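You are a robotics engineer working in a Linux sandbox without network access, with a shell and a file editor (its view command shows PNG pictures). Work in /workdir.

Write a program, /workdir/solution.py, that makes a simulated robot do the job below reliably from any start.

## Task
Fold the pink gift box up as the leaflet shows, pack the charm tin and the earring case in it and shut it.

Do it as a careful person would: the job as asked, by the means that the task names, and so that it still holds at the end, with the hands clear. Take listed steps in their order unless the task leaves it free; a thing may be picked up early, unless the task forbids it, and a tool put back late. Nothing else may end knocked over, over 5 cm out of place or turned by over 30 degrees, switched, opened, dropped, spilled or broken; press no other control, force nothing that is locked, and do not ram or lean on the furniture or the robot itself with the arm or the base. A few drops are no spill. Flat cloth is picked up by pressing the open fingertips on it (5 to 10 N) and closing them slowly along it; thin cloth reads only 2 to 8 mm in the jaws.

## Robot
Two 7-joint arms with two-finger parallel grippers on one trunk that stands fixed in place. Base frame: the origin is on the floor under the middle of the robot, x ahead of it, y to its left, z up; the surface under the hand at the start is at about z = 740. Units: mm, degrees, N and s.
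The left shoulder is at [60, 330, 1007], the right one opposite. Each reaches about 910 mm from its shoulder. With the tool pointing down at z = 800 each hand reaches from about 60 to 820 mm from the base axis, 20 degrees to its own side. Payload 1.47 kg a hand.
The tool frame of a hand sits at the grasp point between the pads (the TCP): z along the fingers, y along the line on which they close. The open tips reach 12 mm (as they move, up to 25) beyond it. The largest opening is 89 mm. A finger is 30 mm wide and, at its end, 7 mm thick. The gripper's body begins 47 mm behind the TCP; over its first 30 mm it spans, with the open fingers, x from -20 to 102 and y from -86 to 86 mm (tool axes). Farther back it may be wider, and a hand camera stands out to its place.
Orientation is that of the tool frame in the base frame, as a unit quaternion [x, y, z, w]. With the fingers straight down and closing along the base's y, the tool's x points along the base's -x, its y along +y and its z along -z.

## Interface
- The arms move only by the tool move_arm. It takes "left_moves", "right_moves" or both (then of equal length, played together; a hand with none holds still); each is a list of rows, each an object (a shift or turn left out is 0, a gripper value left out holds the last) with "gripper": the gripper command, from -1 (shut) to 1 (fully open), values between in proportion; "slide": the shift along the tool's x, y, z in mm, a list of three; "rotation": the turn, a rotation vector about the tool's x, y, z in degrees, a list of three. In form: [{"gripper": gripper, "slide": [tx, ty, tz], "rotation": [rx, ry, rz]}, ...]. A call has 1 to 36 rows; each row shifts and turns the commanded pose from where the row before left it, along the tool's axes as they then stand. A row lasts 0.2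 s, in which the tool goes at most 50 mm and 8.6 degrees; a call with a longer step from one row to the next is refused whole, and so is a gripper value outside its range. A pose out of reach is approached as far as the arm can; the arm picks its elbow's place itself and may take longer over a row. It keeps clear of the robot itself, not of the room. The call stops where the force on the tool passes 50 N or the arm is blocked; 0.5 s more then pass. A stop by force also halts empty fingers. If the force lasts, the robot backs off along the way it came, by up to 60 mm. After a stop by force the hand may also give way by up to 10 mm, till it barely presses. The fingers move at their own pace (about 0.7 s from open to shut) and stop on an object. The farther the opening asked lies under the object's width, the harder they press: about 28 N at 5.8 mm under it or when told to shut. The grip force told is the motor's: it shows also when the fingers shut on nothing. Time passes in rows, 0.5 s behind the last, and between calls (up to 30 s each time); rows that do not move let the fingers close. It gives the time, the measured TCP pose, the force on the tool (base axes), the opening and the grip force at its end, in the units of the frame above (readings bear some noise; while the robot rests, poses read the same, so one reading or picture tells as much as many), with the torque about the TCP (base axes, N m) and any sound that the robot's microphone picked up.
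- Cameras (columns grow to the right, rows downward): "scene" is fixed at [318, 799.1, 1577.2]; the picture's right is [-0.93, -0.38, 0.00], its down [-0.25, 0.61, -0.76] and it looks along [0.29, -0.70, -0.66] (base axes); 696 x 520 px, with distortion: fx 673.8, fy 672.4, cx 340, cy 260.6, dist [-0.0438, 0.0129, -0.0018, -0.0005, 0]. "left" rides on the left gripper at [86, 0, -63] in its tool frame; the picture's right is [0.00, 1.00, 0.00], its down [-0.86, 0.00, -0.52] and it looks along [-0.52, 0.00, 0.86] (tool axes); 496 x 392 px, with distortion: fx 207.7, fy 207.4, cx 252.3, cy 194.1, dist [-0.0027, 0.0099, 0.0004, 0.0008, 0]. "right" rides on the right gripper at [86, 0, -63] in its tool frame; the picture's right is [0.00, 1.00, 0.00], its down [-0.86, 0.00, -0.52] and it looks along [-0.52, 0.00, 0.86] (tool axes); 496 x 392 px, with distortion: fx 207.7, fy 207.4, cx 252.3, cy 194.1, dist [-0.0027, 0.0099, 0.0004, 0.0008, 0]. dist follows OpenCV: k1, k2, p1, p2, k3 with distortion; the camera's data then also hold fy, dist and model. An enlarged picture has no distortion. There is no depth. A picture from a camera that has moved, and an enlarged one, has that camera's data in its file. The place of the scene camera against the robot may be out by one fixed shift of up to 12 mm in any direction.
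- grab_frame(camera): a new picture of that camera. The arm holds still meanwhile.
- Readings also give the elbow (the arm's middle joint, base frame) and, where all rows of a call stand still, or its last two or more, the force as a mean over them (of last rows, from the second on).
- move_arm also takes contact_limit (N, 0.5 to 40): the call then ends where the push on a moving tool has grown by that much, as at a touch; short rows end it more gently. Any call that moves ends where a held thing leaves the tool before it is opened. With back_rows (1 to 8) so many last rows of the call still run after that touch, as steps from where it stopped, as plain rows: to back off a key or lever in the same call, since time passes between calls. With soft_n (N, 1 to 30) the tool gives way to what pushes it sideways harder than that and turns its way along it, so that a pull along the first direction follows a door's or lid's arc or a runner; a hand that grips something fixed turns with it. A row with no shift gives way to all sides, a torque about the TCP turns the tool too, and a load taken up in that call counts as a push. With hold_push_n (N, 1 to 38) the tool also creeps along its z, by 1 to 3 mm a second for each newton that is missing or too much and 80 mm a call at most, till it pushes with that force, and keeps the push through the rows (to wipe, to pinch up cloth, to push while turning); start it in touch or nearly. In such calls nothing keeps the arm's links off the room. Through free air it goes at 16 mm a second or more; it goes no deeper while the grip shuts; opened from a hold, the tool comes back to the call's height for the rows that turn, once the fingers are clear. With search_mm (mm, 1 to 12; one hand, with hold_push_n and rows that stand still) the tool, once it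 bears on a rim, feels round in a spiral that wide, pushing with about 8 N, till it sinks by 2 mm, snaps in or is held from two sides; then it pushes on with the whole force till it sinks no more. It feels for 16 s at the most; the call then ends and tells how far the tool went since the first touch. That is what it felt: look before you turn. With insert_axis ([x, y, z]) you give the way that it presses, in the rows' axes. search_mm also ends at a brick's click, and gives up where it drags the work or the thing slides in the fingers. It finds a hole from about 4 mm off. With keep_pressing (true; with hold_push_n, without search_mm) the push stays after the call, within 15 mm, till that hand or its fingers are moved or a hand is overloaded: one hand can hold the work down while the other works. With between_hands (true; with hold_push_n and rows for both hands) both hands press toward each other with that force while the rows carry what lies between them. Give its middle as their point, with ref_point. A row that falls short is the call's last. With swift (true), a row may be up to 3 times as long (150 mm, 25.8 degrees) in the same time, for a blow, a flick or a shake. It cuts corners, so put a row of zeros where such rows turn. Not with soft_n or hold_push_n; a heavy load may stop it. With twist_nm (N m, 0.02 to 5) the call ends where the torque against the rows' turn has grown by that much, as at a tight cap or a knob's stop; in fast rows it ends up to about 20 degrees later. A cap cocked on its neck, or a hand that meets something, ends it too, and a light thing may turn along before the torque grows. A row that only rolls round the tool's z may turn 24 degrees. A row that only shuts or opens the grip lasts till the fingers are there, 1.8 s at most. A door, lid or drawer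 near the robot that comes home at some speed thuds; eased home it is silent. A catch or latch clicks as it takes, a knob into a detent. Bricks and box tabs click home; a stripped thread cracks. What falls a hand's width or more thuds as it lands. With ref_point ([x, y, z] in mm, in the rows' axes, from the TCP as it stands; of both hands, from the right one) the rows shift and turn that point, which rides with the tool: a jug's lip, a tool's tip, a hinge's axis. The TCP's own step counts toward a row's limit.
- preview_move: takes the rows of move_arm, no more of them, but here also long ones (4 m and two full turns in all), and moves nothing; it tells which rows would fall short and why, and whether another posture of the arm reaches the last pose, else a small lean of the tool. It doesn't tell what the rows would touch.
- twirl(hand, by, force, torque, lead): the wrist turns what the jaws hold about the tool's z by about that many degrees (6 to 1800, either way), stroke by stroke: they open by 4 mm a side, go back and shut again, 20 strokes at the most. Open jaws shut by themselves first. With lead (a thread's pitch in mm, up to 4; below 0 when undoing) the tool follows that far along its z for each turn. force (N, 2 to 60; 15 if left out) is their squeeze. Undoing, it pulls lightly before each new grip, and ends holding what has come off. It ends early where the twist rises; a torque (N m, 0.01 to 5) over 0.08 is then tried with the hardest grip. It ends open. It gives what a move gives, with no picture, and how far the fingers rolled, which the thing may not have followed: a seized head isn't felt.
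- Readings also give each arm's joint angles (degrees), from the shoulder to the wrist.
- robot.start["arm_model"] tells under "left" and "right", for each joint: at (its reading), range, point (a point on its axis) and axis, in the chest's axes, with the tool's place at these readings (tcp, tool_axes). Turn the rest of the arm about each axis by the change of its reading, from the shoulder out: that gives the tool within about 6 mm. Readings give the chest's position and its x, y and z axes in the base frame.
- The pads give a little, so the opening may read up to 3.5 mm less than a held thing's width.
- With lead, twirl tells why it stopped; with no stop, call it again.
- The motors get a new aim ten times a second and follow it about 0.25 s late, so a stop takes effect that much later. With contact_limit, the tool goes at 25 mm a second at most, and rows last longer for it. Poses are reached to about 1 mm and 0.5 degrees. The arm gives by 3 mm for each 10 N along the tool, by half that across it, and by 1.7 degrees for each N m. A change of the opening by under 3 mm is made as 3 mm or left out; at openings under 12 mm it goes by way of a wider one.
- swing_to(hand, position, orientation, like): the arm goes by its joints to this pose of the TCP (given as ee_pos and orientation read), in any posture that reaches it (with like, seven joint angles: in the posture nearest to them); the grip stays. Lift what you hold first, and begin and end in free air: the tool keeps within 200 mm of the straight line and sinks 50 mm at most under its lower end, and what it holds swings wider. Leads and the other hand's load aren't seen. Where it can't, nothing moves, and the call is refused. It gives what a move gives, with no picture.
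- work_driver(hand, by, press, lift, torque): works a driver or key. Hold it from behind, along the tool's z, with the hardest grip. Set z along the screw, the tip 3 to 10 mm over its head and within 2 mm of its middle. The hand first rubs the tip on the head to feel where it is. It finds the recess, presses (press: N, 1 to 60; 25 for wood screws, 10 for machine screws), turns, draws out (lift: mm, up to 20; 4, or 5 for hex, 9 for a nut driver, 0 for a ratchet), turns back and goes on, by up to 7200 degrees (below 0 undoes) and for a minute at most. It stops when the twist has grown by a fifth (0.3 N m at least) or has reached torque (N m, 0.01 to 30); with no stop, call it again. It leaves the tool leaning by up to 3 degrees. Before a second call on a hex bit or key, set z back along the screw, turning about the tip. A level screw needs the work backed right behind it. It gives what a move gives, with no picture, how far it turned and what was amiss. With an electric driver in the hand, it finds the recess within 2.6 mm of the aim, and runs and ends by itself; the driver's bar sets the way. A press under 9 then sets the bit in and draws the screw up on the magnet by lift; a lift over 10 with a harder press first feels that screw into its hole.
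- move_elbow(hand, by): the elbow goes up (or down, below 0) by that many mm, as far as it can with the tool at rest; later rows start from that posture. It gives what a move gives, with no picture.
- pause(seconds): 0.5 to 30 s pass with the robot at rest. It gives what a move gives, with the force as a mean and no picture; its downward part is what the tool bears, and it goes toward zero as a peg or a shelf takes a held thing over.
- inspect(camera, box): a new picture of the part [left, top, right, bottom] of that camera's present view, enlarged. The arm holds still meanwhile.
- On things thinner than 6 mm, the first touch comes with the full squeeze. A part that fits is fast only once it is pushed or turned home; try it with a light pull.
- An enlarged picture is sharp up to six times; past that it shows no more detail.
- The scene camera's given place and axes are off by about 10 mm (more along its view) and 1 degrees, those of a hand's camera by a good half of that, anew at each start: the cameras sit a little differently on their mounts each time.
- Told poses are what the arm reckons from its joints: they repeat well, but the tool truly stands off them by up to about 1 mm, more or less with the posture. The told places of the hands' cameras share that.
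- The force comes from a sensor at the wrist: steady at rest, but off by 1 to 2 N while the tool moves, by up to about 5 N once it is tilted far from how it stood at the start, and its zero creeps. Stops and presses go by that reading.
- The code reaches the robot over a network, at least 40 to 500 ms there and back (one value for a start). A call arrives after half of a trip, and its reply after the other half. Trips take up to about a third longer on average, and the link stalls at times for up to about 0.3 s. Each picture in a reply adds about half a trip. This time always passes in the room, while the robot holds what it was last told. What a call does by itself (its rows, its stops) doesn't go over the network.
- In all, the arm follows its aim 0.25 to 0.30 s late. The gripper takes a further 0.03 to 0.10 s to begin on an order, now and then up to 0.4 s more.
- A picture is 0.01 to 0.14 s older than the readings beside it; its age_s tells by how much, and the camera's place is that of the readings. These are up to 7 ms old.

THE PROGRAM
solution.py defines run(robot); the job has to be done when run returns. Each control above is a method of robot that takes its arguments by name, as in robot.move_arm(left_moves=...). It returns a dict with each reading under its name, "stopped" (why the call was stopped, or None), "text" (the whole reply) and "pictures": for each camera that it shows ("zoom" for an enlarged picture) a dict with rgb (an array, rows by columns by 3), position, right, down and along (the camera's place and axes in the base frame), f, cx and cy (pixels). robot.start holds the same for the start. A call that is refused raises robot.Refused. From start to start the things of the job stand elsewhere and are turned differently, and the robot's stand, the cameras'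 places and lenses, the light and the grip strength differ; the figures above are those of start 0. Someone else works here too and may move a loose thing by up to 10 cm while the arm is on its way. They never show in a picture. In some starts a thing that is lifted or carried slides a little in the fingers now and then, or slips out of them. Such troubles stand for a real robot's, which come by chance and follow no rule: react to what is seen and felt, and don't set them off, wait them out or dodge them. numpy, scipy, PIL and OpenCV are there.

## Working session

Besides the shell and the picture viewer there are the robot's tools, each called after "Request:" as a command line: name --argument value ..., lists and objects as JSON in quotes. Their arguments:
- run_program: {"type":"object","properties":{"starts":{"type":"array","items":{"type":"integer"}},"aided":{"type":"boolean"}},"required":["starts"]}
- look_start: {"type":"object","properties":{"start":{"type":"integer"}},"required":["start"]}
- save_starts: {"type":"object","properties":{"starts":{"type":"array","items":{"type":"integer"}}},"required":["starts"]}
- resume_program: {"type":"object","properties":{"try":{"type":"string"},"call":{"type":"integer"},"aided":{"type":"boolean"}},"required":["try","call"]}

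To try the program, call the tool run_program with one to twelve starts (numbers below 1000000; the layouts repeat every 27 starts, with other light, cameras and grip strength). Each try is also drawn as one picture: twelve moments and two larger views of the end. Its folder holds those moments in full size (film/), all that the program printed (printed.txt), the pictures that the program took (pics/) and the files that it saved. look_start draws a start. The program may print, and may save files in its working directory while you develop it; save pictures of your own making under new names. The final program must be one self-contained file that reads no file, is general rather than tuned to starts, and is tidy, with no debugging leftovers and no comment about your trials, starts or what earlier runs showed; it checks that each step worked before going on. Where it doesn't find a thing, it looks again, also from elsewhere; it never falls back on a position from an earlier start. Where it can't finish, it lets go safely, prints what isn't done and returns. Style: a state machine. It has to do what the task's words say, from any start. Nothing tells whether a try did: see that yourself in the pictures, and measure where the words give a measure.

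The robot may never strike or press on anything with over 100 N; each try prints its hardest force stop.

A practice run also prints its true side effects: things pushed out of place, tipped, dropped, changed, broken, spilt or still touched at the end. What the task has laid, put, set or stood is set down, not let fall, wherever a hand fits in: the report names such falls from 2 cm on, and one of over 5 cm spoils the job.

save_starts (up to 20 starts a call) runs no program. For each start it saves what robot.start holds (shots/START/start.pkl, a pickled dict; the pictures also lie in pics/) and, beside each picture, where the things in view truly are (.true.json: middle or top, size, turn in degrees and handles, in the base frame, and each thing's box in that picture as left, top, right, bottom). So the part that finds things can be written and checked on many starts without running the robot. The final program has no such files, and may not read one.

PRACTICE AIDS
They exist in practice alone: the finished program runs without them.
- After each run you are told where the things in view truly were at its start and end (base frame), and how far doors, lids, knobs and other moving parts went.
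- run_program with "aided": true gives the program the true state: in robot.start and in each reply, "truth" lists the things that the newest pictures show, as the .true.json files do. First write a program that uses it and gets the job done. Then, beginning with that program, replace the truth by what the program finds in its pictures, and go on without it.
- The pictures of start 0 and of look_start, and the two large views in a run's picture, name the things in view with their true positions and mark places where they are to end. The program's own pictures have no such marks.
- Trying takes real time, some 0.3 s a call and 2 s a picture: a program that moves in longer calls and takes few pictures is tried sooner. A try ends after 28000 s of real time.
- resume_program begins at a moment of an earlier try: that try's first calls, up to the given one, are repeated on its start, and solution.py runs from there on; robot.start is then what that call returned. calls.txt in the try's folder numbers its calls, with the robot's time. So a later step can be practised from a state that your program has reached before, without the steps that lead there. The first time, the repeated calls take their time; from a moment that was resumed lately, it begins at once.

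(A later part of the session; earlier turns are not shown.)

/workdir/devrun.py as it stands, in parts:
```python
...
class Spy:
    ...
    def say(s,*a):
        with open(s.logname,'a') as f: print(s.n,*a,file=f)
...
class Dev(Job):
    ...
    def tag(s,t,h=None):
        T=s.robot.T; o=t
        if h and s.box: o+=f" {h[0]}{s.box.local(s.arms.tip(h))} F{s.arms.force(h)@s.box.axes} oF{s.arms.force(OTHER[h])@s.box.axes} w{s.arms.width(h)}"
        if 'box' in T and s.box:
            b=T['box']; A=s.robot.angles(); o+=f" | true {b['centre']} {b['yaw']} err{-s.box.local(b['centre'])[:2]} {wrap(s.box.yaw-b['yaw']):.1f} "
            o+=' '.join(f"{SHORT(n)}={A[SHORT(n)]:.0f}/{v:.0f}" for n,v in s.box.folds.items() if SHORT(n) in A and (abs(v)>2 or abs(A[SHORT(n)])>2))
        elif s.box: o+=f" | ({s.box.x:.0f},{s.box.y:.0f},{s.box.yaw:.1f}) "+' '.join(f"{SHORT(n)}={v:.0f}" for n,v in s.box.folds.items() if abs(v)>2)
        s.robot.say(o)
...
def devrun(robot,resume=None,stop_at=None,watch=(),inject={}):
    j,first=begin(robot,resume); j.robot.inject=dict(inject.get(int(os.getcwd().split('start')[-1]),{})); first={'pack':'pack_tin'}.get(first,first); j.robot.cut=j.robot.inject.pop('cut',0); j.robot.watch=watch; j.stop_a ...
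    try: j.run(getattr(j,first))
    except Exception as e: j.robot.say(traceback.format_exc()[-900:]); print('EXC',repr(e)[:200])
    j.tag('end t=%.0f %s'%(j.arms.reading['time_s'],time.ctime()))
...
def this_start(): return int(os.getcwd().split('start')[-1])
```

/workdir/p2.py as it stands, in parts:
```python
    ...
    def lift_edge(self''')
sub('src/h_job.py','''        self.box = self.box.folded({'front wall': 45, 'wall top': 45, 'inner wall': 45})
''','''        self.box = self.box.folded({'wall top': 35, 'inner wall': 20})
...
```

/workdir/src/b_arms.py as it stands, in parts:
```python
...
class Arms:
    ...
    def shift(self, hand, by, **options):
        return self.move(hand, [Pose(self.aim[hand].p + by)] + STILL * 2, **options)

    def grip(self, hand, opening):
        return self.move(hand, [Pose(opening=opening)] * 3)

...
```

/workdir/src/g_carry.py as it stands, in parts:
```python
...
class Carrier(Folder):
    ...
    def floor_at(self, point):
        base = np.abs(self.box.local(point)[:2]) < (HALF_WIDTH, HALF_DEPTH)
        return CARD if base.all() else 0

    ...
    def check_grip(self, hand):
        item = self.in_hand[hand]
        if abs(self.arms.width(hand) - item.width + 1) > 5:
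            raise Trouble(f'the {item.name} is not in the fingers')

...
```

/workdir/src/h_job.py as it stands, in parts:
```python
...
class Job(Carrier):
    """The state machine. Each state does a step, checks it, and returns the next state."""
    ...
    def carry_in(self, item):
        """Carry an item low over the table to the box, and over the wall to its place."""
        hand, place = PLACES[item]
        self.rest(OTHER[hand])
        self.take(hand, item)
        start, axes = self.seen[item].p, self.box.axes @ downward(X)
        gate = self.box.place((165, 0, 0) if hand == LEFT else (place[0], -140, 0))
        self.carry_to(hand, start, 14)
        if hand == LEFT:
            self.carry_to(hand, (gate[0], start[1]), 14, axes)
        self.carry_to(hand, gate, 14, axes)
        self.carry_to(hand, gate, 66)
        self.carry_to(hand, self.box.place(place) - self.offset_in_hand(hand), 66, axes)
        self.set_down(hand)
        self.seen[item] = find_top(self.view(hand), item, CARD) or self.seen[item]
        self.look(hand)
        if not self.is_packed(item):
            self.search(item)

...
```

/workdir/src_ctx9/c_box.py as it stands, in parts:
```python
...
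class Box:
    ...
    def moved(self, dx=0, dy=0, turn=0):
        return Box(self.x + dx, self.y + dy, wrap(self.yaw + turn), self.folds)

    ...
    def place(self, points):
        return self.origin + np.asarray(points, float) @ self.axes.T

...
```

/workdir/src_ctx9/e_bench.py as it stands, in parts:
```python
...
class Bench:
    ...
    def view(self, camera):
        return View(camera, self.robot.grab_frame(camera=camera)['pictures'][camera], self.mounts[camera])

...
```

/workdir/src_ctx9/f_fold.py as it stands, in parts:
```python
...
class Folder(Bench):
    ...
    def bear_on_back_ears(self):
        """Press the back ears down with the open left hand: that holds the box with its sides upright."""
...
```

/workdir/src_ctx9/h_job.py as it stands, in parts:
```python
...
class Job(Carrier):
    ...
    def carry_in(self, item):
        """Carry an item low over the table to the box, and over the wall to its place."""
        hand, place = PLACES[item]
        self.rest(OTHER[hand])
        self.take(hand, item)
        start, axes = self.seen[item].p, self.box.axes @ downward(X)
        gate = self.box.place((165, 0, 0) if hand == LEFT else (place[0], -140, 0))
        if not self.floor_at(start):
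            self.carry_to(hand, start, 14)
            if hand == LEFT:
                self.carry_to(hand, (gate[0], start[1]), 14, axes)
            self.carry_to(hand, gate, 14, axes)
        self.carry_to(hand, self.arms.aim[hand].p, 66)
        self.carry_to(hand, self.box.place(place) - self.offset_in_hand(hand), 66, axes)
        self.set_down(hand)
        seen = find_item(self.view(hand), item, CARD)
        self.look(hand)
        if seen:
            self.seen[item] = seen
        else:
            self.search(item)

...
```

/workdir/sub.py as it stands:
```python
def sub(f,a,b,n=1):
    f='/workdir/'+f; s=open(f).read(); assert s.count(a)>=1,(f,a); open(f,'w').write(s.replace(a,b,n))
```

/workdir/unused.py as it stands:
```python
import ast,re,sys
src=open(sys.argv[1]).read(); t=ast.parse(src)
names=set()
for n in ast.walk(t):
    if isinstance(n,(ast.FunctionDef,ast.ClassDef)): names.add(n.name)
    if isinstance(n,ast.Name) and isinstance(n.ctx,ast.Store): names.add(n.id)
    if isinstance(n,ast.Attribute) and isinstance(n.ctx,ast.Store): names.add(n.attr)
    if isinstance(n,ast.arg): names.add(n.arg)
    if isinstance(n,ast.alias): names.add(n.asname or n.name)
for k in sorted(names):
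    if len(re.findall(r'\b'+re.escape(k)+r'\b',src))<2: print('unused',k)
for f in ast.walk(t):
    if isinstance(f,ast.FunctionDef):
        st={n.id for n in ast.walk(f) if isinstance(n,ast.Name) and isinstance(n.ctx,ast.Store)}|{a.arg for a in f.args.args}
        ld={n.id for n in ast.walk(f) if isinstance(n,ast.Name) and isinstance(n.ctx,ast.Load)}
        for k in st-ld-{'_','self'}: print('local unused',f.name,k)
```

```bash
cd /workdir; python - <<'E'
from sub import sub
sub('src/h_job.py','''        self.carry_to(hand, start, 14)
        if hand == LEFT:
            self.carry_to(hand, (gate[0], start[1]), 14, axes)
        self.carry_to(hand, gate, 14, axes)
        self.carry_to(hand, gate, 66)
''','''        if not self.floor_at(start):
            self.carry_to(hand, start, 14)
            if hand == LEFT:
                self.carry_to(hand, (gate[0], start[1]), 14, axes)
            self.carry_to(hand, gate, 14, axes)
        self.carry_to(hand, self.arms.aim[hand].p, 66)
''')
E
cat > solution.py <<'E'
exec(open('/workdir/devrun.py').read())
DROPS={1:([(108,3),(75,3)],[-93,-55]),2:([(95,3),(65,3)],[-70,-45]),3:([(85,3),(80,3)],[-76,-62]),4:([(90,3),(70,3)],[-82,-50]),
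       5:([(100,3),(60,3)],[-88,-58]),6:([(82,3)],[-100,-66]),7:([(75,3)],[-73,-40]),10:([(104,3),(78,3)],[-85,-64])}
def ears(robot):
    def bear(s):
        T=s.robot.T
        for dx in (0,3,-3,5,-5,7,-7,9,-9):
            b=T['box']; true=Box(*b['centre'][:2],s.box.yaw,s.box.folds); s.box=true.moved(*(true.axes@X*dx)[:2])
            try: Job.bear_on_back_ears(s)
            except Trouble as e: s.robot.say('TROUBLE',e)
            s.tag(f'trial {dx} {s.box.x:.1f} {s.box.y:.1f} {s.box.yaw:.1f}',LEFT); s.view(LEFT); s.view(RIGHT)
            s.arms.shift(LEFT,Z*60,step=10); s.tag('after')
        raise KeyError('done')
    Dev.bear_on_back_ears=bear; devrun(robot)
def run(robot):
    if this_start() not in DROPS: return ears(robot)
    tin,case=DROPS[this_start()]; todo={TIN:list(tin),CASE:[(-31,y) for y in case]}
    def carry_to(s,hand,point,height,axes=None):
        item=s.in_hand[hand]
        if height==66 and axes is not None and todo[item]:
            at=todo[item].pop(0); Job.carry_to(s,hand,s.box.place((*at,0)),66,axes)
            s.robot.say('   !! DROP',item.name,at); s.arms.grip(hand,WIDE); s.arms.grip(hand,SHUT); s.check_grip(hand)
        return Job.carry_to(s,hand,point,height,axes)
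    Dev.carry_to=carry_to
    devrun(robot)
E
cat src/[a-h]_*.py > /tmp/x.py; python unused.py /tmp/x.py; awk 'length>120' /tmp/x.py
```

```text
(no output)
```

Request:
run_program --starts '[1,2,3,4,5,6,7,10,0,13,16]' --aided true

```text
start 1: the program ran to its end; ended at 1527 s after 625 calls; force stops 0; side effects: set case was dropped, not set down; charm tin was let fall 4 cm into its place; earring case was let fall 6 cm into its place; picture: runs/074_start1/film.png
truly, at the start (base frame, mm): pink gift box middle [537.0, -32.0, 741.0], turned -117.0 degrees; charm tin middle [664.0, 202.0, 748.0], turned 140.0 degrees; pink gift box inside top [538.0, -33.0, 743.0], turned -117.0 degrees; earring case middle [655.0, -305.0, 748.0], turned -122.0 degrees; pink gift box right side middle [489.0, -128.0, 741.0], turned to -0.0 degrees (shut 90.0, open 0.0); pink gift box right front ear middle [406.0, -86.0, 741.0], turned to -0.0 degrees (shut 90.0, open 0.0); capsule sign middle [690.0, 610.0, 788.0], turned -90.0 degrees; pink gift box right back ear middle [571.0, -169.0, 741.0], turned to 0.0 degrees (shut 90.0, open 0.0); sign rest middle [690.0, 610.0, 751.0], turned -90.0 degrees; pink gift box front wall middle [454.0, 9.0, 741.0], turned to -0.0 degrees (shut 90.0, open 0.0); pink gift box wall top middle [429.0, 22.0, 741.0], turned to -0.0 degrees (shut 90.0, open 0.0); pink gift box inner wall middle [403.0, 35.0, 741.0], turned to -0.0 degrees (shut 90.0, open 0.0); pink gift box back wall middle [619.0, -74.0, 741.0], turned to -0.0 degrees (shut 90.0, open 0.0); pink gift box right lid wing middle [657.0, -200.0, 741.0], turned to 0.0 degrees (shut 90.0, open 0.0); pink gift box lid middle [697.0, -113.0, 741.0], turned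 to -0.0 degrees (shut 90.0, open 0.0); pink gift box left side middle [585.0, 64.0, 741.0], turned to -0.0 degrees (shut 90.0, open 0.0)
truly, at the end (base frame, mm): pink gift box middle [511.0, -2.0, 741.0], turned 0.0 degrees; charm tin middle [549.0, 5.0, 751.0], turned -45.0 degrees; pink gift box inside top [511.0, 0.0, 743.0], turned 0.0 degrees; earring case middle [482.0, -17.0, 751.0], turned 90.0 degrees; pink gift box lid flap middle [511.0, 205.0, 860.0], turned to 63.5 degrees (shut 90.0, open 0.0); pink gift box left lid wing middle [434.0, 150.0, 820.0], turned to 91.1 degrees (shut 90.0, open 0.0); pink gift box lid middle [511.0, 159.0, 803.0], turned to 7.0 degrees (shut 90.0, open 0.0); pink gift box right lid wing middle [587.0, 150.0, 820.0], turned to 91.1 degrees (shut 90.0, open 0.0); pink gift box wall top middle [511.0, -65.0, 793.0], turned to 88.4 degrees (shut 90.0, open 0.0); pink gift box back wall middle [511.0, 87.0, 754.0], turned to 29.2 degrees (shut 90.0, open 0.0); pink gift box left back ear middle [457.0, 61.0, 767.0], turned to 90.5 degrees (shut 90.0, open 0.0); pink gift box front wall middle [511.0, -69.0, 767.0], turned to 89.4 degrees (shut 90.0, open 0.0); pink gift box inner wall middle [511.0, -62.0, 768.0], turned to 90.8 degrees (shut 90.0, open 0.0); capsule sign middle [690.0, 610.0, 788.0], turned -90.0 degrees; pink gift box right back ear middle [564.0, 61.0, 767.0], turned to 91.1 degrees (shut 90.0, open 0.0)
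truly, parts that move: pink gift box right side turns from 90 (shut) to 0 (open) degrees: -0 at the start, -0 to 135.2 on the way, 89.1 at the end; pink gift box right front ear turns from 90 (shut) to 0 (open) degrees: -0 at the start, -1.8 to 153.8 on the way, 89.6 at the end; pink gift box right back ear turns from 90 (shut) to 0 (open) degrees: 0 at the start, -1.7 to 172 on the way, 91.1 at the end; pink gift box front wall turns from 90 (shut) to 0 (open) degrees: -0 at the start, -0 to 90.5 on the way, 89.4 at the end; pink gift box wall top turns from 90 (shut) to 0 (open) degrees: -0 at the start, -0 to 91.5 on the way, 88.4 at the end; pink gift box inner wall turns from 90 (shut) to 0 (open) degrees: -0 at the start, -0 to 110.3 on the way, 90.8 at the end; pink gift box back wall turns from 90 (shut) to 0 (open) degrees: -0 at the start, -0.6 to 81.2 on the way, 29.2 at the end; pink gift box right lid wing turns from 90 (shut) to 0 (open) degrees: 0 at the start, 0 to 172 on the way, 91.1 at the end
log 104
Trouble in packing the charm tin: the charm tin is not in the fingers
Trouble in packing the charm tin: the charm tin is not in the fingers
Trouble in packing the earring case: the earring case is not in the fingers
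Trouble in packing the earring case: the earring case is not in the fingers
Trouble in checking the contents: the charm tin does not lie in its place
Trouble in checking the contents: the charm tin does not lie in its place
Trouble in checking the contents: the charm tin does not lie in its place
Trouble in checking the contents: the charm tin does not lie in its place
Not done: checking the contents; shutting the lid

start 2: the program ran to its end; ended at 959 s after 435 calls; force stops 0; side effects: set tin was dropped, not set down; set case was dropped, not set down; charm tin was let fall 6 cm into its place; earring case was let fall 6 cm into its place; picture: runs/074_start2/film.png
truly, at the start (base frame, mm): pink gift box middle [580.0, -91.0, 741.0], turned -76.0 degrees; charm tin middle [467.0, 352.0, 748.0], turned 115.0 degrees; pink gift box inside top [582.0, -91.0, 743.0], turned -76.0 degrees; earring case middle [590.0, -328.0, 748.0], turned -106.0 degrees; pink gift box right front ear middle [517.0, -218.0, 741.0], turned to -0.0 degrees (shut 90.0, open 0.0); pink gift box inner wall middle [435.0, -129.0, 741.0], turned to -0.0 degrees (shut 90.0, open 0.0); pink gift box wall top middle [463.0, -122.0, 741.0], turned to -0.0 degrees (shut 90.0, open 0.0); pink gift box front wall middle [491.0, -114.0, 741.0], turned to -0.0 degrees (shut 90.0, open 0.0); pink gift box right side middle [607.0, -195.0, 741.0], turned to -0.0 degrees (shut 90.0, open 0.0); pink gift box left front ear middle [464.0, -11.0, 741.0], turned to -0.0 degrees (shut 90.0, open 0.0); pink gift box left side middle [553.0, 12.0, 741.0], turned to -0.0 degrees (shut 90.0, open 0.0); pink gift box right back ear middle [696.0, -172.0, 741.0], turned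 to 0.0 degrees (shut 90.0, open 0.0); pink gift box back wall middle [669.0, -68.0, 741.0], turned to -0.0 degrees (shut 90.0, open 0.0); pink gift box left back ear middle [642.0, 35.0, 741.0], turned to 0.0 degrees (shut 90.0, open 0.0); pink gift box right lid wing middle [780.0, -139.0, 741.0], turned to 0.0 degrees (shut 90.0, open 0.0); pink gift box lid middle [754.0, -47.0, 741.0], turned to -0.0 degrees (shut 90.0, open 0.0)
truly, at the end (base frame, mm): pink gift box inside top [503.0, -22.0, 743.0], turned -1.0 degrees; pink gift box wall top middle [502.0, -87.0, 792.0], turned to 90.7 degrees (shut 90.0, open 0.0); pink gift box front wall middle [502.0, -90.0, 767.0], turned to 89.4 degrees (shut 90.0, open 0.0); pink gift box inner wall middle [502.0, -83.0, 767.0], turned to 88.5 degrees (shut 90.0, open 0.0); pink gift box lid flap middle [502.0, -79.0, 768.0], turned to 85.6 degrees (shut 90.0, open 0.0); pink gift box back wall middle [504.0, 44.0, 767.0], turned to 87.6 degrees (shut 90.0, open 0.0); pink gift box lid middle [503.0, -16.0, 791.0], turned to 94.1 degrees (shut 90.0, open 0.0); pink gift box left side middle [422.0, -22.0, 767.0], turned to 90.8 degrees (shut 90.0, open 0.0)
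truly, parts that move: pink gift box right front ear turns from 90 (shut) to 0 (open) degrees: -0 at the start, -0.9 to 152.1 on the way, 89.6 at the end; pink gift box inner wall turns from 90 (shut) to 0 (open) degrees: -0 at the start, -0 to 111 on the way, 88.5 at the end; pink gift box wall top turns from 90 (shut) to 0 (open) degrees: -0 at the start, -0 to 93.6 on the way, 90.7 at the end; pink gift box front wall turns from 90 (shut) to 0 (open) degrees: -0 at the start, -0 to 90.5 on the way, 89.4 at the end; pink gift box right side turns from 90 (shut) to 0 (open) degrees: -0 at the start, -0 to 134.7 on the way, 90.8 at the end; pink gift box left front ear turns from 90 (shut) to 0 (open) degrees: -0 at the start, -1.4 to 153.6 on the way, 89.6 at the end; pink gift box left side turns from 90 (shut) to 0 (open) degrees: -0 at the start, -0.1 to 135 on the way, 90.8 at the end; pink gift box right back ear turns from 90 (shut) to 0 (open) degrees: 0 at the start, -0.9 to 172 on the way, 89.5 at the end
log 102
Trouble in packing the charm tin: the charm tin is not in the fingers
Trouble in packing the charm tin: the charm tin does not lie free to be taken
Trouble in packing the charm tin: the charm tin is not in the fingers
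Trouble in packing the earring case: the earring case is not in the fingers
Trouble in packing the earring case: the earring case is not in the fingers

start 3: the program ran to its end; ended at 748 s after 321 calls; force stops 0; side effects: set tin was dropped, not set down; picture: runs/074_start3/film.png
truly, at the start (base frame, mm): pink gift box middle [506.0, 16.0, 741.0], turned -86.0 degrees; charm tin middle [467.0, 224.0, 748.0], turned 131.0 degrees; pink gift box inside top [507.0, 16.0, 743.0], turned -86.0 degrees; earring case middle [488.0, -201.0, 748.0], turned -133.0 degrees; pink gift box right front ear middle [422.0, -98.0, 741.0], turned to -0.0 degrees (shut 90.0, open 0.0); pink gift box right side middle [514.0, -91.0, 741.0], turned to -0.0 degrees (shut 90.0, open 0.0); pink gift box left side middle [497.0, 123.0, 741.0], turned to -0.0 degrees (shut 90.0, open 0.0); pink gift box left front ear middle [405.0, 116.0, 741.0], turned to -0.0 degrees (shut 90.0, open 0.0); pink gift box left back ear middle [589.0, 130.0, 741.0], turned to 0.0 degrees (shut 90.0, open 0.0); pink gift box right back ear middle [605.0, -83.0, 741.0], turned to 0.0 degrees (shut 90.0, open 0.0); pink gift box front wall middle [414.0, 9.0, 741.0], turned to -0.0 degrees (shut 90.0, open 0.0); pink gift box wall top middle [385.0, 7.0, 741.0], turned to -0.0 degrees (shut 90.0, open 0.0); pink gift box inner wall middle [356.0, 4.0, 741.0], turned to -0.0 degrees (shut 90.0, open 0.0); pink gift box left lid wing middle [680.0, 126.0, 741.0], turned to 0.0 degrees (shut 90.0, open 0.0); pink gift box back wall middle [598.0, 23.0, 741.0], turned to -0.0 degrees (shut 90.0, open 0.0); pink gift box right lid wing middle [695.0, -65.0, 741.0], turned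 to 0.0 degrees (shut 90.0, open 0.0)
truly, at the end (base frame, mm): pink gift box middle [494.0, -22.0, 741.0], turned -2.0 degrees; charm tin middle [652.0, -28.0, 748.0], turned 85.0 degrees; pink gift box inside top [494.0, -21.0, 743.0], turned -2.0 degrees; earring case middle [551.0, -321.0, 748.0], turned -133.0 degrees; pink gift box lid flap middle [501.0, 183.0, 863.0], turned to 61.6 degrees (shut 90.0, open 0.0); pink gift box left lid wing middle [422.0, 130.0, 823.0], turned to 90.7 degrees (shut 90.0, open 0.0); pink gift box lid middle [499.0, 136.0, 806.0], turned to 3.1 degrees (shut 90.0, open 0.0); pink gift box right lid wing middle [576.0, 125.0, 823.0], turned to 90.6 degrees (shut 90.0, open 0.0); pink gift box wall top middle [492.0, -86.0, 793.0], turned to 89.4 degrees (shut 90.0, open 0.0); pink gift box front wall middle [492.0, -89.0, 767.0], turned to 89.4 degrees (shut 90.0, open 0.0); pink gift box inner wall middle [492.0, -82.0, 767.0], turned to 89.8 degrees (shut 90.0, open 0.0); pink gift box right front ear middle [544.0, -87.0, 767.0], turned to 89.6 degrees (shut 90.0, open 0.0); pink gift box back wall middle [497.0, 66.0, 756.0], turned to 33.2 degrees (shut 90.0, open 0.0); pink gift box left back ear middle [443.0, 42.0, 767.0], turned to 90.0 degrees (shut 90.0, open 0.0)
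truly, parts that move: pink gift box right front ear turns from 90 (shut) to 0 (open) degrees: -0 at the start, -1.4 to 151.5 on the way, 89.6 at the end; pink gift box right side turns from 90 (shut) to 0 (open) degrees: -0 at the start, -0 to 135 on the way, 89.2 at the end; pink gift box left side turns from 90 (shut) to 0 (open) degrees: -0 at the start, -0 to 135.3 on the way, 89.2 at the end; pink gift box left front ear turns from 90 (shut) to 0 (open) degrees: -0 at the start, -1.8 to 152.1 on the way, 89.6 at the end; pink gift box left back ear turns from 90 (shut) to 0 (open) degrees: 0 at the start, -1.8 to 172 on the way, 90 at the end; pink gift box right back ear turns from 90 (shut) to 0 (open) degrees: 0 at the start, -1.4 to 171.7 on the way, 89.8 at the end; pink gift box front wall turns from 90 (shut) to 0 (open) degrees: -0 at the start, -0 to 90.5 on the way, 89.4 at the end; pink gift box wall top turns from 90 (shut) to 0 (open) degrees: -0 at the start, -0 to 91.3 on the way, 89.4 at the end
log 109
Trouble in packing the charm tin: the charm tin is not in the fingers
Trouble in packing the charm tin: the charm tin is not in the fingers
Trouble in packing the charm tin: a pose is out of reach
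Trouble in packing the charm tin: a pose is out of reach
Not done: packing the charm tin; packing the earring case; checking the contents; shutting the lid

start 4: the program ran to its end; ended at 998 s after 431 calls; force stops 0; side effects: set tin was dropped, not set down; charm tin was let fall 6 cm into its place; earring case was let fall 5 cm into its place; picture: runs/074_start4/film.png
truly, at the start (base frame, mm): pink gift box middle [585.0, -58.0, 741.0], turned -126.0 degrees; charm tin middle [488.0, 204.0, 748.0], turned 125.0 degrees; pink gift box inside top [586.0, -59.0, 743.0], turned -126.0 degrees; earring case middle [591.0, -318.0, 748.0], turned -138.0 degrees; pink gift box right back ear middle [596.0, -199.0, 741.0], turned to 0.0 degrees (shut 90.0, open 0.0); pink gift box right side middle [522.0, -145.0, 741.0], turned to -0.0 degrees (shut 90.0, open 0.0); pink gift box right lid wing middle [675.0, -243.0, 741.0], turned to 0.0 degrees (shut 90.0, open 0.0); pink gift box back wall middle [660.0, -113.0, 741.0], turned to -0.0 degrees (shut 90.0, open 0.0); pink gift box right front ear middle [447.0, -90.0, 741.0], turned to -0.0 degrees (shut 90.0, open 0.0); pink gift box lid middle [730.0, -164.0, 741.0], turned to -0.0 degrees (shut 90.0, open 0.0); pink gift box inner wall middle [464.0, 30.0, 741.0], turned to -0.0 degrees (shut 90.0, open 0.0); pink gift box wall top middle [487.0, 14.0, 741.0], turned to -0.0 degrees (shut 90.0, open 0.0); pink gift box left front ear middle [574.0, 83.0, 741.0], turned to -0.0 degrees (shut 90.0, open 0.0); pink gift box lid flap middle [796.0, -213.0, 741.0], turned to 0.0 degrees (shut 90.0, open 0.0); pink gift box front wall middle [511.0, -4.0, 741.0], turned to -0.0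 degrees (shut 90.0, open 0.0); pink gift box left back ear middle [722.0, -26.0, 741.0], turned to 0.0 degrees (shut 90.0, open 0.0)
truly, at the end (base frame, mm): pink gift box inside top [505.0, -23.0, 743.0], turned 1.0 degrees; pink gift box wall top middle [505.0, -88.0, 793.0], turned to 88.7 degrees (shut 90.0, open 0.0); pink gift box front wall middle [505.0, -91.0, 767.0], turned to 89.4 degrees (shut 90.0, open 0.0); pink gift box lid flap middle [505.0, -80.0, 773.0], turned to 88.0 degrees (shut 90.0, open 0.0); pink gift box inner wall middle [505.0, -84.0, 767.0], turned to 90.5 degrees (shut 90.0, open 0.0); pink gift box back wall middle [504.0, 43.0, 767.0], turned to 87.4 degrees (shut 90.0, open 0.0); pink gift box lid middle [504.0, -17.0, 793.0], turned to 91.6 degrees (shut 90.0, open 0.0); pink gift box left lid wing middle [427.0, -21.0, 775.0], turned to 90.0 degrees (shut 90.0, open 0.0); pink gift box left side middle [423.0, -25.0, 767.0], turned to 89.2 degrees (shut 90.0, open 0.0)
truly, parts that move: pink gift box right back ear turns from 90 (shut) to 0 (open) degrees: 0 at the start, -2.3 to 172 on the way, 89.4 at the end; pink gift box right side turns from 90 (shut) to 0 (open) degrees: -0 at the start, -0 to 135.6 on the way, 89.2 at the end; pink gift box right lid wing turns from 90 (shut) to 0 (open) degrees: 0 at the start, 0 to 172 on the way, 90.1 at the end; pink gift box back wall turns from 90 (shut) to 0 (open) degrees: -0 at the start, -0.6 to 90.5 on the way, 87.4 at the end; pink gift box right front ear turns from 90 (shut) to 0 (open) degrees: -0 at the start, -2.3 to 151.7 on the way, 89.6 at the end; pink gift box lid turns from 90 (shut) to 0 (open) degrees: -0 at the start, -0.1 to 91.6 on the way, 91.6 at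 the end; pink gift box inner wall turns from 90 (shut) to 0 (open) degrees: -0 at the start, -0 to 110.4 on the way, 90.5 at the end; pink gift box wall top turns from 90 (shut) to 0 (open) degrees: -0 at the start, -0 to 90.8 on the way, 88.7 at the end
log 111
Trouble in packing the charm tin: the charm tin is not in the fingers
Trouble in packing the charm tin: the charm tin is not in the fingers
Trouble in packing the earring case: the earring case is not in the fingers
Trouble in packing the earring case: the earring case is not in the fingers

start 5: the program ran to its end; ended at 930 s after 409 calls; force stops 0; side effects: charm tin was let fall 5 cm into its place; picture: runs/074_start5/film.png
truly, at the start (base frame, mm): pink gift box middle [500.0, -112.0, 741.0], turned -72.0 degrees; charm tin middle [533.0, 123.0, 748.0], turned -159.0 degrees; pink gift box inside top [502.0, -112.0, 743.0], turned -72.0 degrees; earring case middle [409.0, -348.0, 748.0], turned 99.0 degrees; pink gift box left side middle [467.0, -10.0, 741.0], turned to -0.0 degrees (shut 90.0, open 0.0); pink gift box left back ear middle [555.0, 18.0, 741.0], turned to 0.0 degrees (shut 90.0, open 0.0); pink gift box left front ear middle [379.0, -38.0, 741.0], turned to -0.0 degrees (shut 90.0, open 0.0); pink gift box right front ear middle [444.0, -242.0, 741.0], turned to -0.0 degrees (shut 90.0, open 0.0); pink gift box left lid wing middle [644.0, 35.0, 741.0], turned to 0.0 degrees (shut 90.0, open 0.0); pink gift box right side middle [533.0, -214.0, 741.0], turned to -0.0 degrees (shut 90.0, open 0.0); pink gift box back wall middle [588.0, -84.0, 741.0], turned to -0.0 degrees (shut 90.0, open 0.0); pink gift box front wall middle [412.0, -140.0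, 741.0], turned to -0.0 degrees (shut 90.0, open 0.0); pink gift box wall top middle [385.0, -149.0, 741.0], turned to -0.0 degrees (shut 90.0, open 0.0); pink gift box inner wall middle [357.0, -158.0, 741.0], turned to -0.0 degrees (shut 90.0, open 0.0); pink gift box lid middle [671.0, -57.0, 741.0], turned to -0.0 degrees (shut 90.0, open 0.0); pink gift box right back ear middle [620.0, -186.0, 741.0], turned to 0.0 degrees (shut 90.0, open 0.0)
truly, at the end (base frame, mm): pink gift box middle [508.0, -20.0, 741.0], turned 0.0 degrees; charm tin middle [551.0, -18.0, 768.0], turned 92.0 degrees; pink gift box inside top [508.0, -18.0, 743.0], turned 0.0 degrees; earring case middle [505.0, -381.0, 748.0], turned 99.0 degrees; pink gift box lid flap middle [506.0, 192.0, 856.0], turned to 60.7 degrees (shut 90.0, open 0.0); pink gift box left lid wing middle [430.0, 134.0, 819.0], turned to 90.9 degrees (shut 90.0, open 0.0); pink gift box lid middle [507.0, 142.0, 802.0], turned to 1.2 degrees (shut 90.0, open 0.0); pink gift box right lid wing middle [583.0, 135.0, 819.0], turned to 90.3 degrees (shut 90.0, open 0.0); pink gift box wall top middle [508.0, -83.0, 793.0], turned to 89.7 degrees (shut 90.0, open 0.0); pink gift box front wall middle [508.0, -86.0, 767.0], turned to 89.4 degrees (shut 90.0, open 0.0); pink gift box inner wall middle [508.0, -79.0, 767.0], turned to 89.5 degrees (shut 90.0, open 0.0); pink gift box back wall middle [507.0, 69.0, 755.0], turned to 31.7 degrees (shut 90.0, open 0.0); pink gift box left back ear middle [454.0, 43.0, 767.0], turned to 90.1 degrees (shut 90.0, open 0.0)
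truly, parts that move: pink gift box left side turns from 90 (shut) to 0 (open) degrees: -0 at the start, -0.1 to 134.7 on the way, 89.2 at the end; pink gift box left back ear turns from 90 (shut) to 0 (open) degrees: 0 at the start, -0.9 to 172 on the way, 90.1 at the end; pink gift box left front ear turns from 90 (shut) to 0 (open) degrees: -0 at the start, -0.9 to 152.9 on the way, 89.6 at the end; pink gift box right front ear turns from 90 (shut) to 0 (open) degrees: -0 at the start, -2.6 to 154.4 on the way, 89.6 at the end; pink gift box left lid wing turns from 90 (shut) to 0 (open) degrees: 0 at the start, 0 to 172 on the way, 90.9 at the end; pink gift box right side turns from 90 (shut) to 0 (open) degrees: -0 at the start, -0 to 135.8 on the way, 89.2 at the end; pink gift box back wall turns from 90 (shut) to 0 (open) degrees: -0 at the start, -0.6 to 86.4 on the way, 31.7 at the end; pink gift box front wall turns from 90 (shut) to 0 (open) degrees: -0 at the start, -0 to 90.5 on the way, 89.4 at the end
log 107
Trouble in packing the charm tin: the charm tin is not in the fingers
Trouble in packing the charm tin: the charm tin is not in the fingers
Trouble in packing the charm tin: the charm tin does not lie in its place
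Trouble in packing the charm tin: the charm tin does not lie in its place
Not done: packing the charm tin; packing the earring case; checking the contents; shutting the lid

start 6: the program ran to its end; ended at 1093 s after 469 calls; force stops 0; side effects: none; picture: runs/074_start6/film.png
truly, at the start (base frame, mm): pink gift box middle [555.0, 91.0, 741.0], turned -121.0 degrees; charm tin middle [622.0, 329.0, 748.0], turned 15.0 degrees; pink gift box inside top [557.0, 90.0, 743.0], turned -121.0 degrees; earring case middle [485.0, -234.0, 748.0], turned -120.0 degrees; pink gift box left front ear middle [531.0, 230.0, 741.0], turned to -0.0 degrees (shut 90.0, open 0.0); pink gift box inner wall middle [427.0, 168.0, 741.0], turned to -0.0 degrees (shut 90.0, open 0.0); pink gift box wall top middle [451.0, 153.0, 741.0], turned to -0.0 degrees (shut 90.0, open 0.0); pink gift box front wall middle [476.0, 138.0, 741.0], turned to -0.0 degrees (shut 90.0, open 0.0); pink gift box left side middle [610.0, 183.0, 741.0], turned to -0.0 degrees (shut 90.0, open 0.0); pink gift box right front ear middle [421.0, 47.0, 741.0], turned to -0.0 degrees (shut 90.0, open 0.0); pink gift box right side middle [500.0, -1.0, 741.0], turned to -0.0 degrees (shut 90.0, open 0.0); pink gift box right back ear middle [579.0, -48.0, 741.0], turned to 0.0 degrees (shut 90.0, open 0.0); pink gift box left back ear middle [689.0, 136.0, 741.0], turned to 0.0 degrees (shut 90.0, open 0.0); pink gift box right lid wing middle [663.0, -85.0, 741.0], turned to 0.0 degrees (shut 90.0, open 0.0); pink gift box back wall middle [634.0, 44.0, 741.0], turned to -0.0 degrees (shut 90.0, open 0.0)
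truly, at the end (base frame, mm): pink gift box inside top [506.0, -26.0, 743.0], turned 0.0 degrees; pink gift box wall top middle [505.0, -91.0, 792.0], turned to 91.5 degrees (shut 90.0, open 0.0); pink gift box front wall middle [505.0, -95.0, 767.0], turned to 89.4 degrees (shut 90.0, open 0.0); pink gift box inner wall middle [505.0, -88.0, 767.0], turned to 87.7 degrees (shut 90.0, open 0.0); pink gift box lid flap middle [505.0, -83.0, 770.0], turned to 86.4 degrees (shut 90.0, open 0.0); pink gift box back wall middle [506.0, 40.0, 767.0], turned to 87.6 degrees (shut 90.0, open 0.0); pink gift box lid middle [506.0, -21.0, 791.0], turned to 93.3 degrees (shut 90.0, open 0.0); pink gift box left side middle [425.0, -28.0, 767.0], turned to 90.9 degrees (shut 90.0, open 0.0)
truly, parts that move: pink gift box left front ear turns from 90 (shut) to 0 (open) degrees: -0 at the start, -2.2 to 154.4 on the way, 89.6 at the end; pink gift box inner wall turns from 90 (shut) to 0 (open) degrees: -0 at the start, -0 to 110.1 on the way, 87.7 at the end; pink gift box wall top turns from 90 (shut) to 0 (open) degrees: -0 at the start, -0 to 93.9 on the way, 91.5 at the end; pink gift box front wall turns from 90 (shut) to 0 (open) degrees: -0 at the start, -0 to 90.5 on the way, 89.4 at the end; pink gift box left side turns from 90 (shut) to 0 (open) degrees: -0 at the start, -0 to 135.6 on the way, 90.9 at the end; pink gift box right front ear turns from 90 (shut) to 0 (open) degrees: -0 at the start, -2.1 to 151.3 on the way, 89.6 at the end; pink gift box right side turns from 90 (shut) to 0 (open) degrees: -0 at the start, -0.1 to 135.5 on the way, 90.9 at the end; pink gift box right back ear turns from 90 (shut) to 0 (open) degrees: 0 at the start, -2.1 to 172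 on the way, 89.5 at the end
log 110
Trouble in packing the charm tin: the charm tin is not in the fingers
Trouble in packing the earring case: the earring case is not in the fingers
Trouble in packing the earring case: the earring case is not in the fingers
Trouble in packing the earring case: the earring case is not to be seen

start 7: the program ran to its end; ended at 990 s after 443 calls; force stops 0; side effects: charm tin was let fall 3 cm into its place; earring case was let fall 4 cm into its place; picture: runs/074_start7/film.png
truly, at the start (base frame, mm): pink gift box middle [647.0, -49.0, 741.0], turned 37.0 degrees; charm tin middle [617.0, 275.0, 748.0], turned -156.0 degrees; pink gift box inside top [646.0, -48.0, 743.0], turned 37.0 degrees; earring case middle [487.0, -289.0, 748.0], turned 48.0 degrees; pink gift box lid flap middle [490.0, 160.0, 741.0], turned to 0.0 degrees (shut 90.0, open 0.0); pink gift box left lid wing middle [461.0, 39.0, 741.0], turned to 0.0 degrees (shut 90.0, open 0.0); pink gift box lid middle [539.0, 94.0, 741.0], turned to -0.0 degrees (shut 90.0, open 0.0); pink gift box left side middle [561.0, -114.0, 741.0], turned to -0.0 degrees (shut 90.0, open 0.0); pink gift box left back ear middle [506.0, -40.0, 741.0], turned to 0.0 degrees (shut 90.0, open 0.0); pink gift box right lid wing middle [614.0, 154.0, 741.0], turned to 0.0 degrees (shut 90.0, open 0.0); pink gift box left front ear middle [617.0, -188.0, 741.0], turned to -0.0 degrees (shut 90.0, open 0.0); pink gift box back wall middle [592.0, 24.0, 741.0], turned to -0.0 degrees (shut 90.0, open 0.0); pink gift box right back ear middle [678.0, 88.0, 741.0], turned to 0.0 degrees (shut 90.0, open 0.0); pink gift box front wall middle [703.0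, -123.0, 741.0], turned to -0.0 degrees (shut 90.0, open 0.0); pink gift box wall top middle [720.0, -146.0, 741.0], turned to -0.0 degrees (shut 90.0, open 0.0); pink gift box inner wall middle [737.0, -169.0, 741.0], turned to -0.0 degrees (shut 90.0, open 0.0)
truly, at the end (base frame, mm): pink gift box inside top [506.0, -23.0, 743.0], turned 0.0 degrees; pink gift box wall top middle [505.0, -88.0, 793.0], turned to 90.2 degrees (shut 90.0, open 0.0); pink gift box front wall middle [505.0, -91.0, 767.0], turned to 89.4 degrees (shut 90.0, open 0.0); pink gift box inner wall middle [505.0, -84.0, 767.0], turned to 89.0 degrees (shut 90.0, open 0.0); pink gift box lid flap middle [505.0, -80.0, 771.0], turned to 86.9 degrees (shut 90.0, open 0.0); pink gift box back wall middle [506.0, 43.0, 767.0], turned to 87.5 degrees (shut 90.0, open 0.0); pink gift box lid middle [506.0, -17.0, 792.0], turned to 92.7 degrees (shut 90.0, open 0.0); pink gift box left lid wing middle [429.0, -20.0, 773.0], turned to 89.9 degrees (shut 90.0, open 0.0); pink gift box left side middle [424.0, -24.0, 767.0], turned to 89.3 degrees (shut 90.0, open 0.0)
truly, parts that move: pink gift box lid flap turns from 90 (shut) to 0 (open) degrees: 0 at the start, 0 to 121 on the way, 86.9 at the end; pink gift box left lid wing turns from 90 (shut) to 0 (open) degrees: 0 at the start, 0 to 172 on the way, 89.9 at the end; pink gift box lid turns from 90 (shut) to 0 (open) degrees: -0 at the start, -0.1 to 92.7 on the way, 92.7 at the end; pink gift box left side turns from 90 (shut) to 0 (open) degrees: -0 at the start, -0.1 to 135.3 on the way, 89.3 at the end; pink gift box left back ear turns from 90 (shut) to 0 (open) degrees: 0 at the start, -1.9 to 172 on the way, 89.5 at the end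; pink gift box right lid wing turns from 90 (shut) to 0 (open) degrees: 0 at the start, 0 to 172 on the way, 89.8 at the end; pink gift box left front ear turns from 90 (shut) to 0 (open) degrees: -0 at the start, -1.9 to 153.4 on the way, 89.6 at the end; pink gift box back wall turns from 90 (shut) to 0 (open) degrees: -0 at the start, -0.6 to 90.5 on the way, 87.5 at the end
log 105
Trouble in packing the charm tin: the charm tin is not in the fingers
Trouble in packing the earring case: the earring case is not in the fingers
Trouble in packing the earring case: the earring case is not to be seen
Trouble in packing the earring case: the earring case is not in the fingers

start 10: the program ran to its end; ended at 902 s after 443 calls; force stops 0; side effects: charm tin was let fall 4 cm into its place; earring case was let fall 3 cm into its place; picture: runs/074_start10/film.png
truly, at the start (base frame, mm): pink gift box middle [503.0, 11.0, 741.0], turned -97.0 degrees; charm tin middle [488.0, 207.0, 748.0], turned 98.0 degrees; pink gift box inside top [505.0, 11.0, 743.0], turned -97.0 degrees; earring case middle [537.0, -240.0, 748.0], turned 128.0 degrees; pink gift box left front ear middle [425.0, 129.0, 741.0], turned to -0.0 degrees (shut 90.0, open 0.0); pink gift box left side middle [517.0, 117.0, 741.0], turned to -0.0 degrees (shut 90.0, open 0.0); pink gift box wall top middle [383.0, 27.0, 741.0], turned to -0.0 degrees (shut 90.0, open 0.0); pink gift box front wall middle [411.0, 23.0, 741.0], turned to -0.0 degrees (shut 90.0, open 0.0); pink gift box inner wall middle [355.0, 30.0, 741.0], turned to -0.0 degrees (shut 90.0, open 0.0); pink gift box right front ear middle [398.0, -83.0, 741.0], turned to -0.0 degrees (shut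 90.0, open 0.0); pink gift box right side middle [489.0, -95.0, 741.0], turned to -0.0 degrees (shut 90.0, open 0.0); pink gift box left back ear middle [608.0, 105.0, 741.0], turned to 0.0 degrees (shut 90.0, open 0.0); pink gift box right back ear middle [580.0, -107.0, 741.0], turned to 0.0 degrees (shut 90.0, open 0.0); pink gift box back wall middle [595.0, -1.0, 741.0], turned to -0.0 degrees (shut 90.0, open 0.0); pink gift box left lid wing middle [696.0, 83.0, 741.0], turned to 0.0 degrees (shut 90.0, open 0.0); pink gift box right lid wing middle [671.0, -108.0, 741.0], turned to 0.0 degrees (shut 90.0, open 0.0)
truly, at the end (base frame, mm): pink gift box inside top [506.0, -23.0, 743.0], turned 0.0 degrees; pink gift box wall top middle [506.0, -88.0, 792.0], turned to 90.9 degrees (shut 90.0, open 0.0); pink gift box front wall middle [506.0, -92.0, 767.0], turned to 89.4 degrees (shut 90.0, open 0.0); pink gift box inner wall middle [506.0, -85.0, 767.0], turned to 88.3 degrees (shut 90.0, open 0.0); pink gift box lid flap middle [506.0, -80.0, 769.0], turned to 86.3 degrees (shut 90.0, open 0.0); pink gift box back wall middle [506.0, 43.0, 767.0], turned to 87.6 degrees (shut 90.0, open 0.0); pink gift box lid middle [506.0, -18.0, 791.0], turned to 93.5 degrees (shut 90.0, open 0.0); pink gift box left side middle [425.0, -25.0, 767.0], turned to 90.7 degrees (shut 90.0, open 0.0); pink gift box left lid wing middle [429.0, -20.0, 772.0], turned to 90.6 degrees (shut 90.0, open 0.0)
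truly, parts that move: pink gift box left front ear turns from 90 (shut) to 0 (open) degrees: -0 at the start, -1.5 to 153.4 on the way, 89.6 at the end; pink gift box left side turns from 90 (shut) to 0 (open) degrees: -0 at the start, -0 to 135.1 on the way, 90.7 at the end; pink gift box wall top turns from 90 (shut) to 0 (open) degrees: -0 at the start, -0 to 93.6 on the way, 90.9 at the end; pink gift box front wall turns from 90 (shut) to 0 (open) degrees: -0 at the start, -0 to 90.5 on the way, 89.4 at the end; pink gift box inner wall turns from 90 (shut) to 0 (open) degrees: -0 at the start, -0 to 110.3 on the way, 88.3 at the end; pink gift box right front ear turns from 90 (shut) to 0 (open) degrees: -0 at the start, -3.6 to 152.6 on the way, 89.6 at the end; pink gift box right side turns from 90 (shut) to 0 (open) degrees: -0 at the start, -0 to 136.4 on the way, 90.8 at the end; pink gift box left back ear turns from 90 (shut) to 0 (open) degrees: 0 at the start, -1.5 to 172 on the way, 89.5 at the end
log 108
Trouble in packing the charm tin: the charm tin is not in the fingers
Trouble in packing the charm tin: the charm tin is not in the fingers
Trouble in packing the earring case: the earring case is not in the fingers
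Trouble in packing the earring case: the earring case is not to be seen
Trouble in packing the earring case: the earring case is not in the fingers

start 0: the program ran to its end; ended at 538 s after 219 calls; force stops 0; side effects: none; picture: runs/074_start0/film.png
truly, at the start (base frame, mm): pink gift box middle [689.0, 12.0, 741.0], turned 39.0 degrees; charm tin middle [753.0, 349.0, 748.0], turned 38.0 degrees; pink gift box inside top [687.0, 14.0, 743.0], turned 39.0 degrees; earring case middle [634.0, -217.0, 748.0], turned 26.0 degrees; pink gift box left side middle [606.0, -56.0, 741.0], turned to -0.0 degrees (shut 90.0, open 0.0); pink gift box left back ear middle [548.0, 15.0, 741.0], turned to 0.0 degrees (shut 90.0, open 0.0); pink gift box left front ear middle [665.0, -127.0, 741.0], turned to -0.0 degrees (shut 90.0, open 0.0); pink gift box left lid wing middle [499.0, 92.0, 741.0], turned to 0.0 degrees (shut 90.0, open 0.0)
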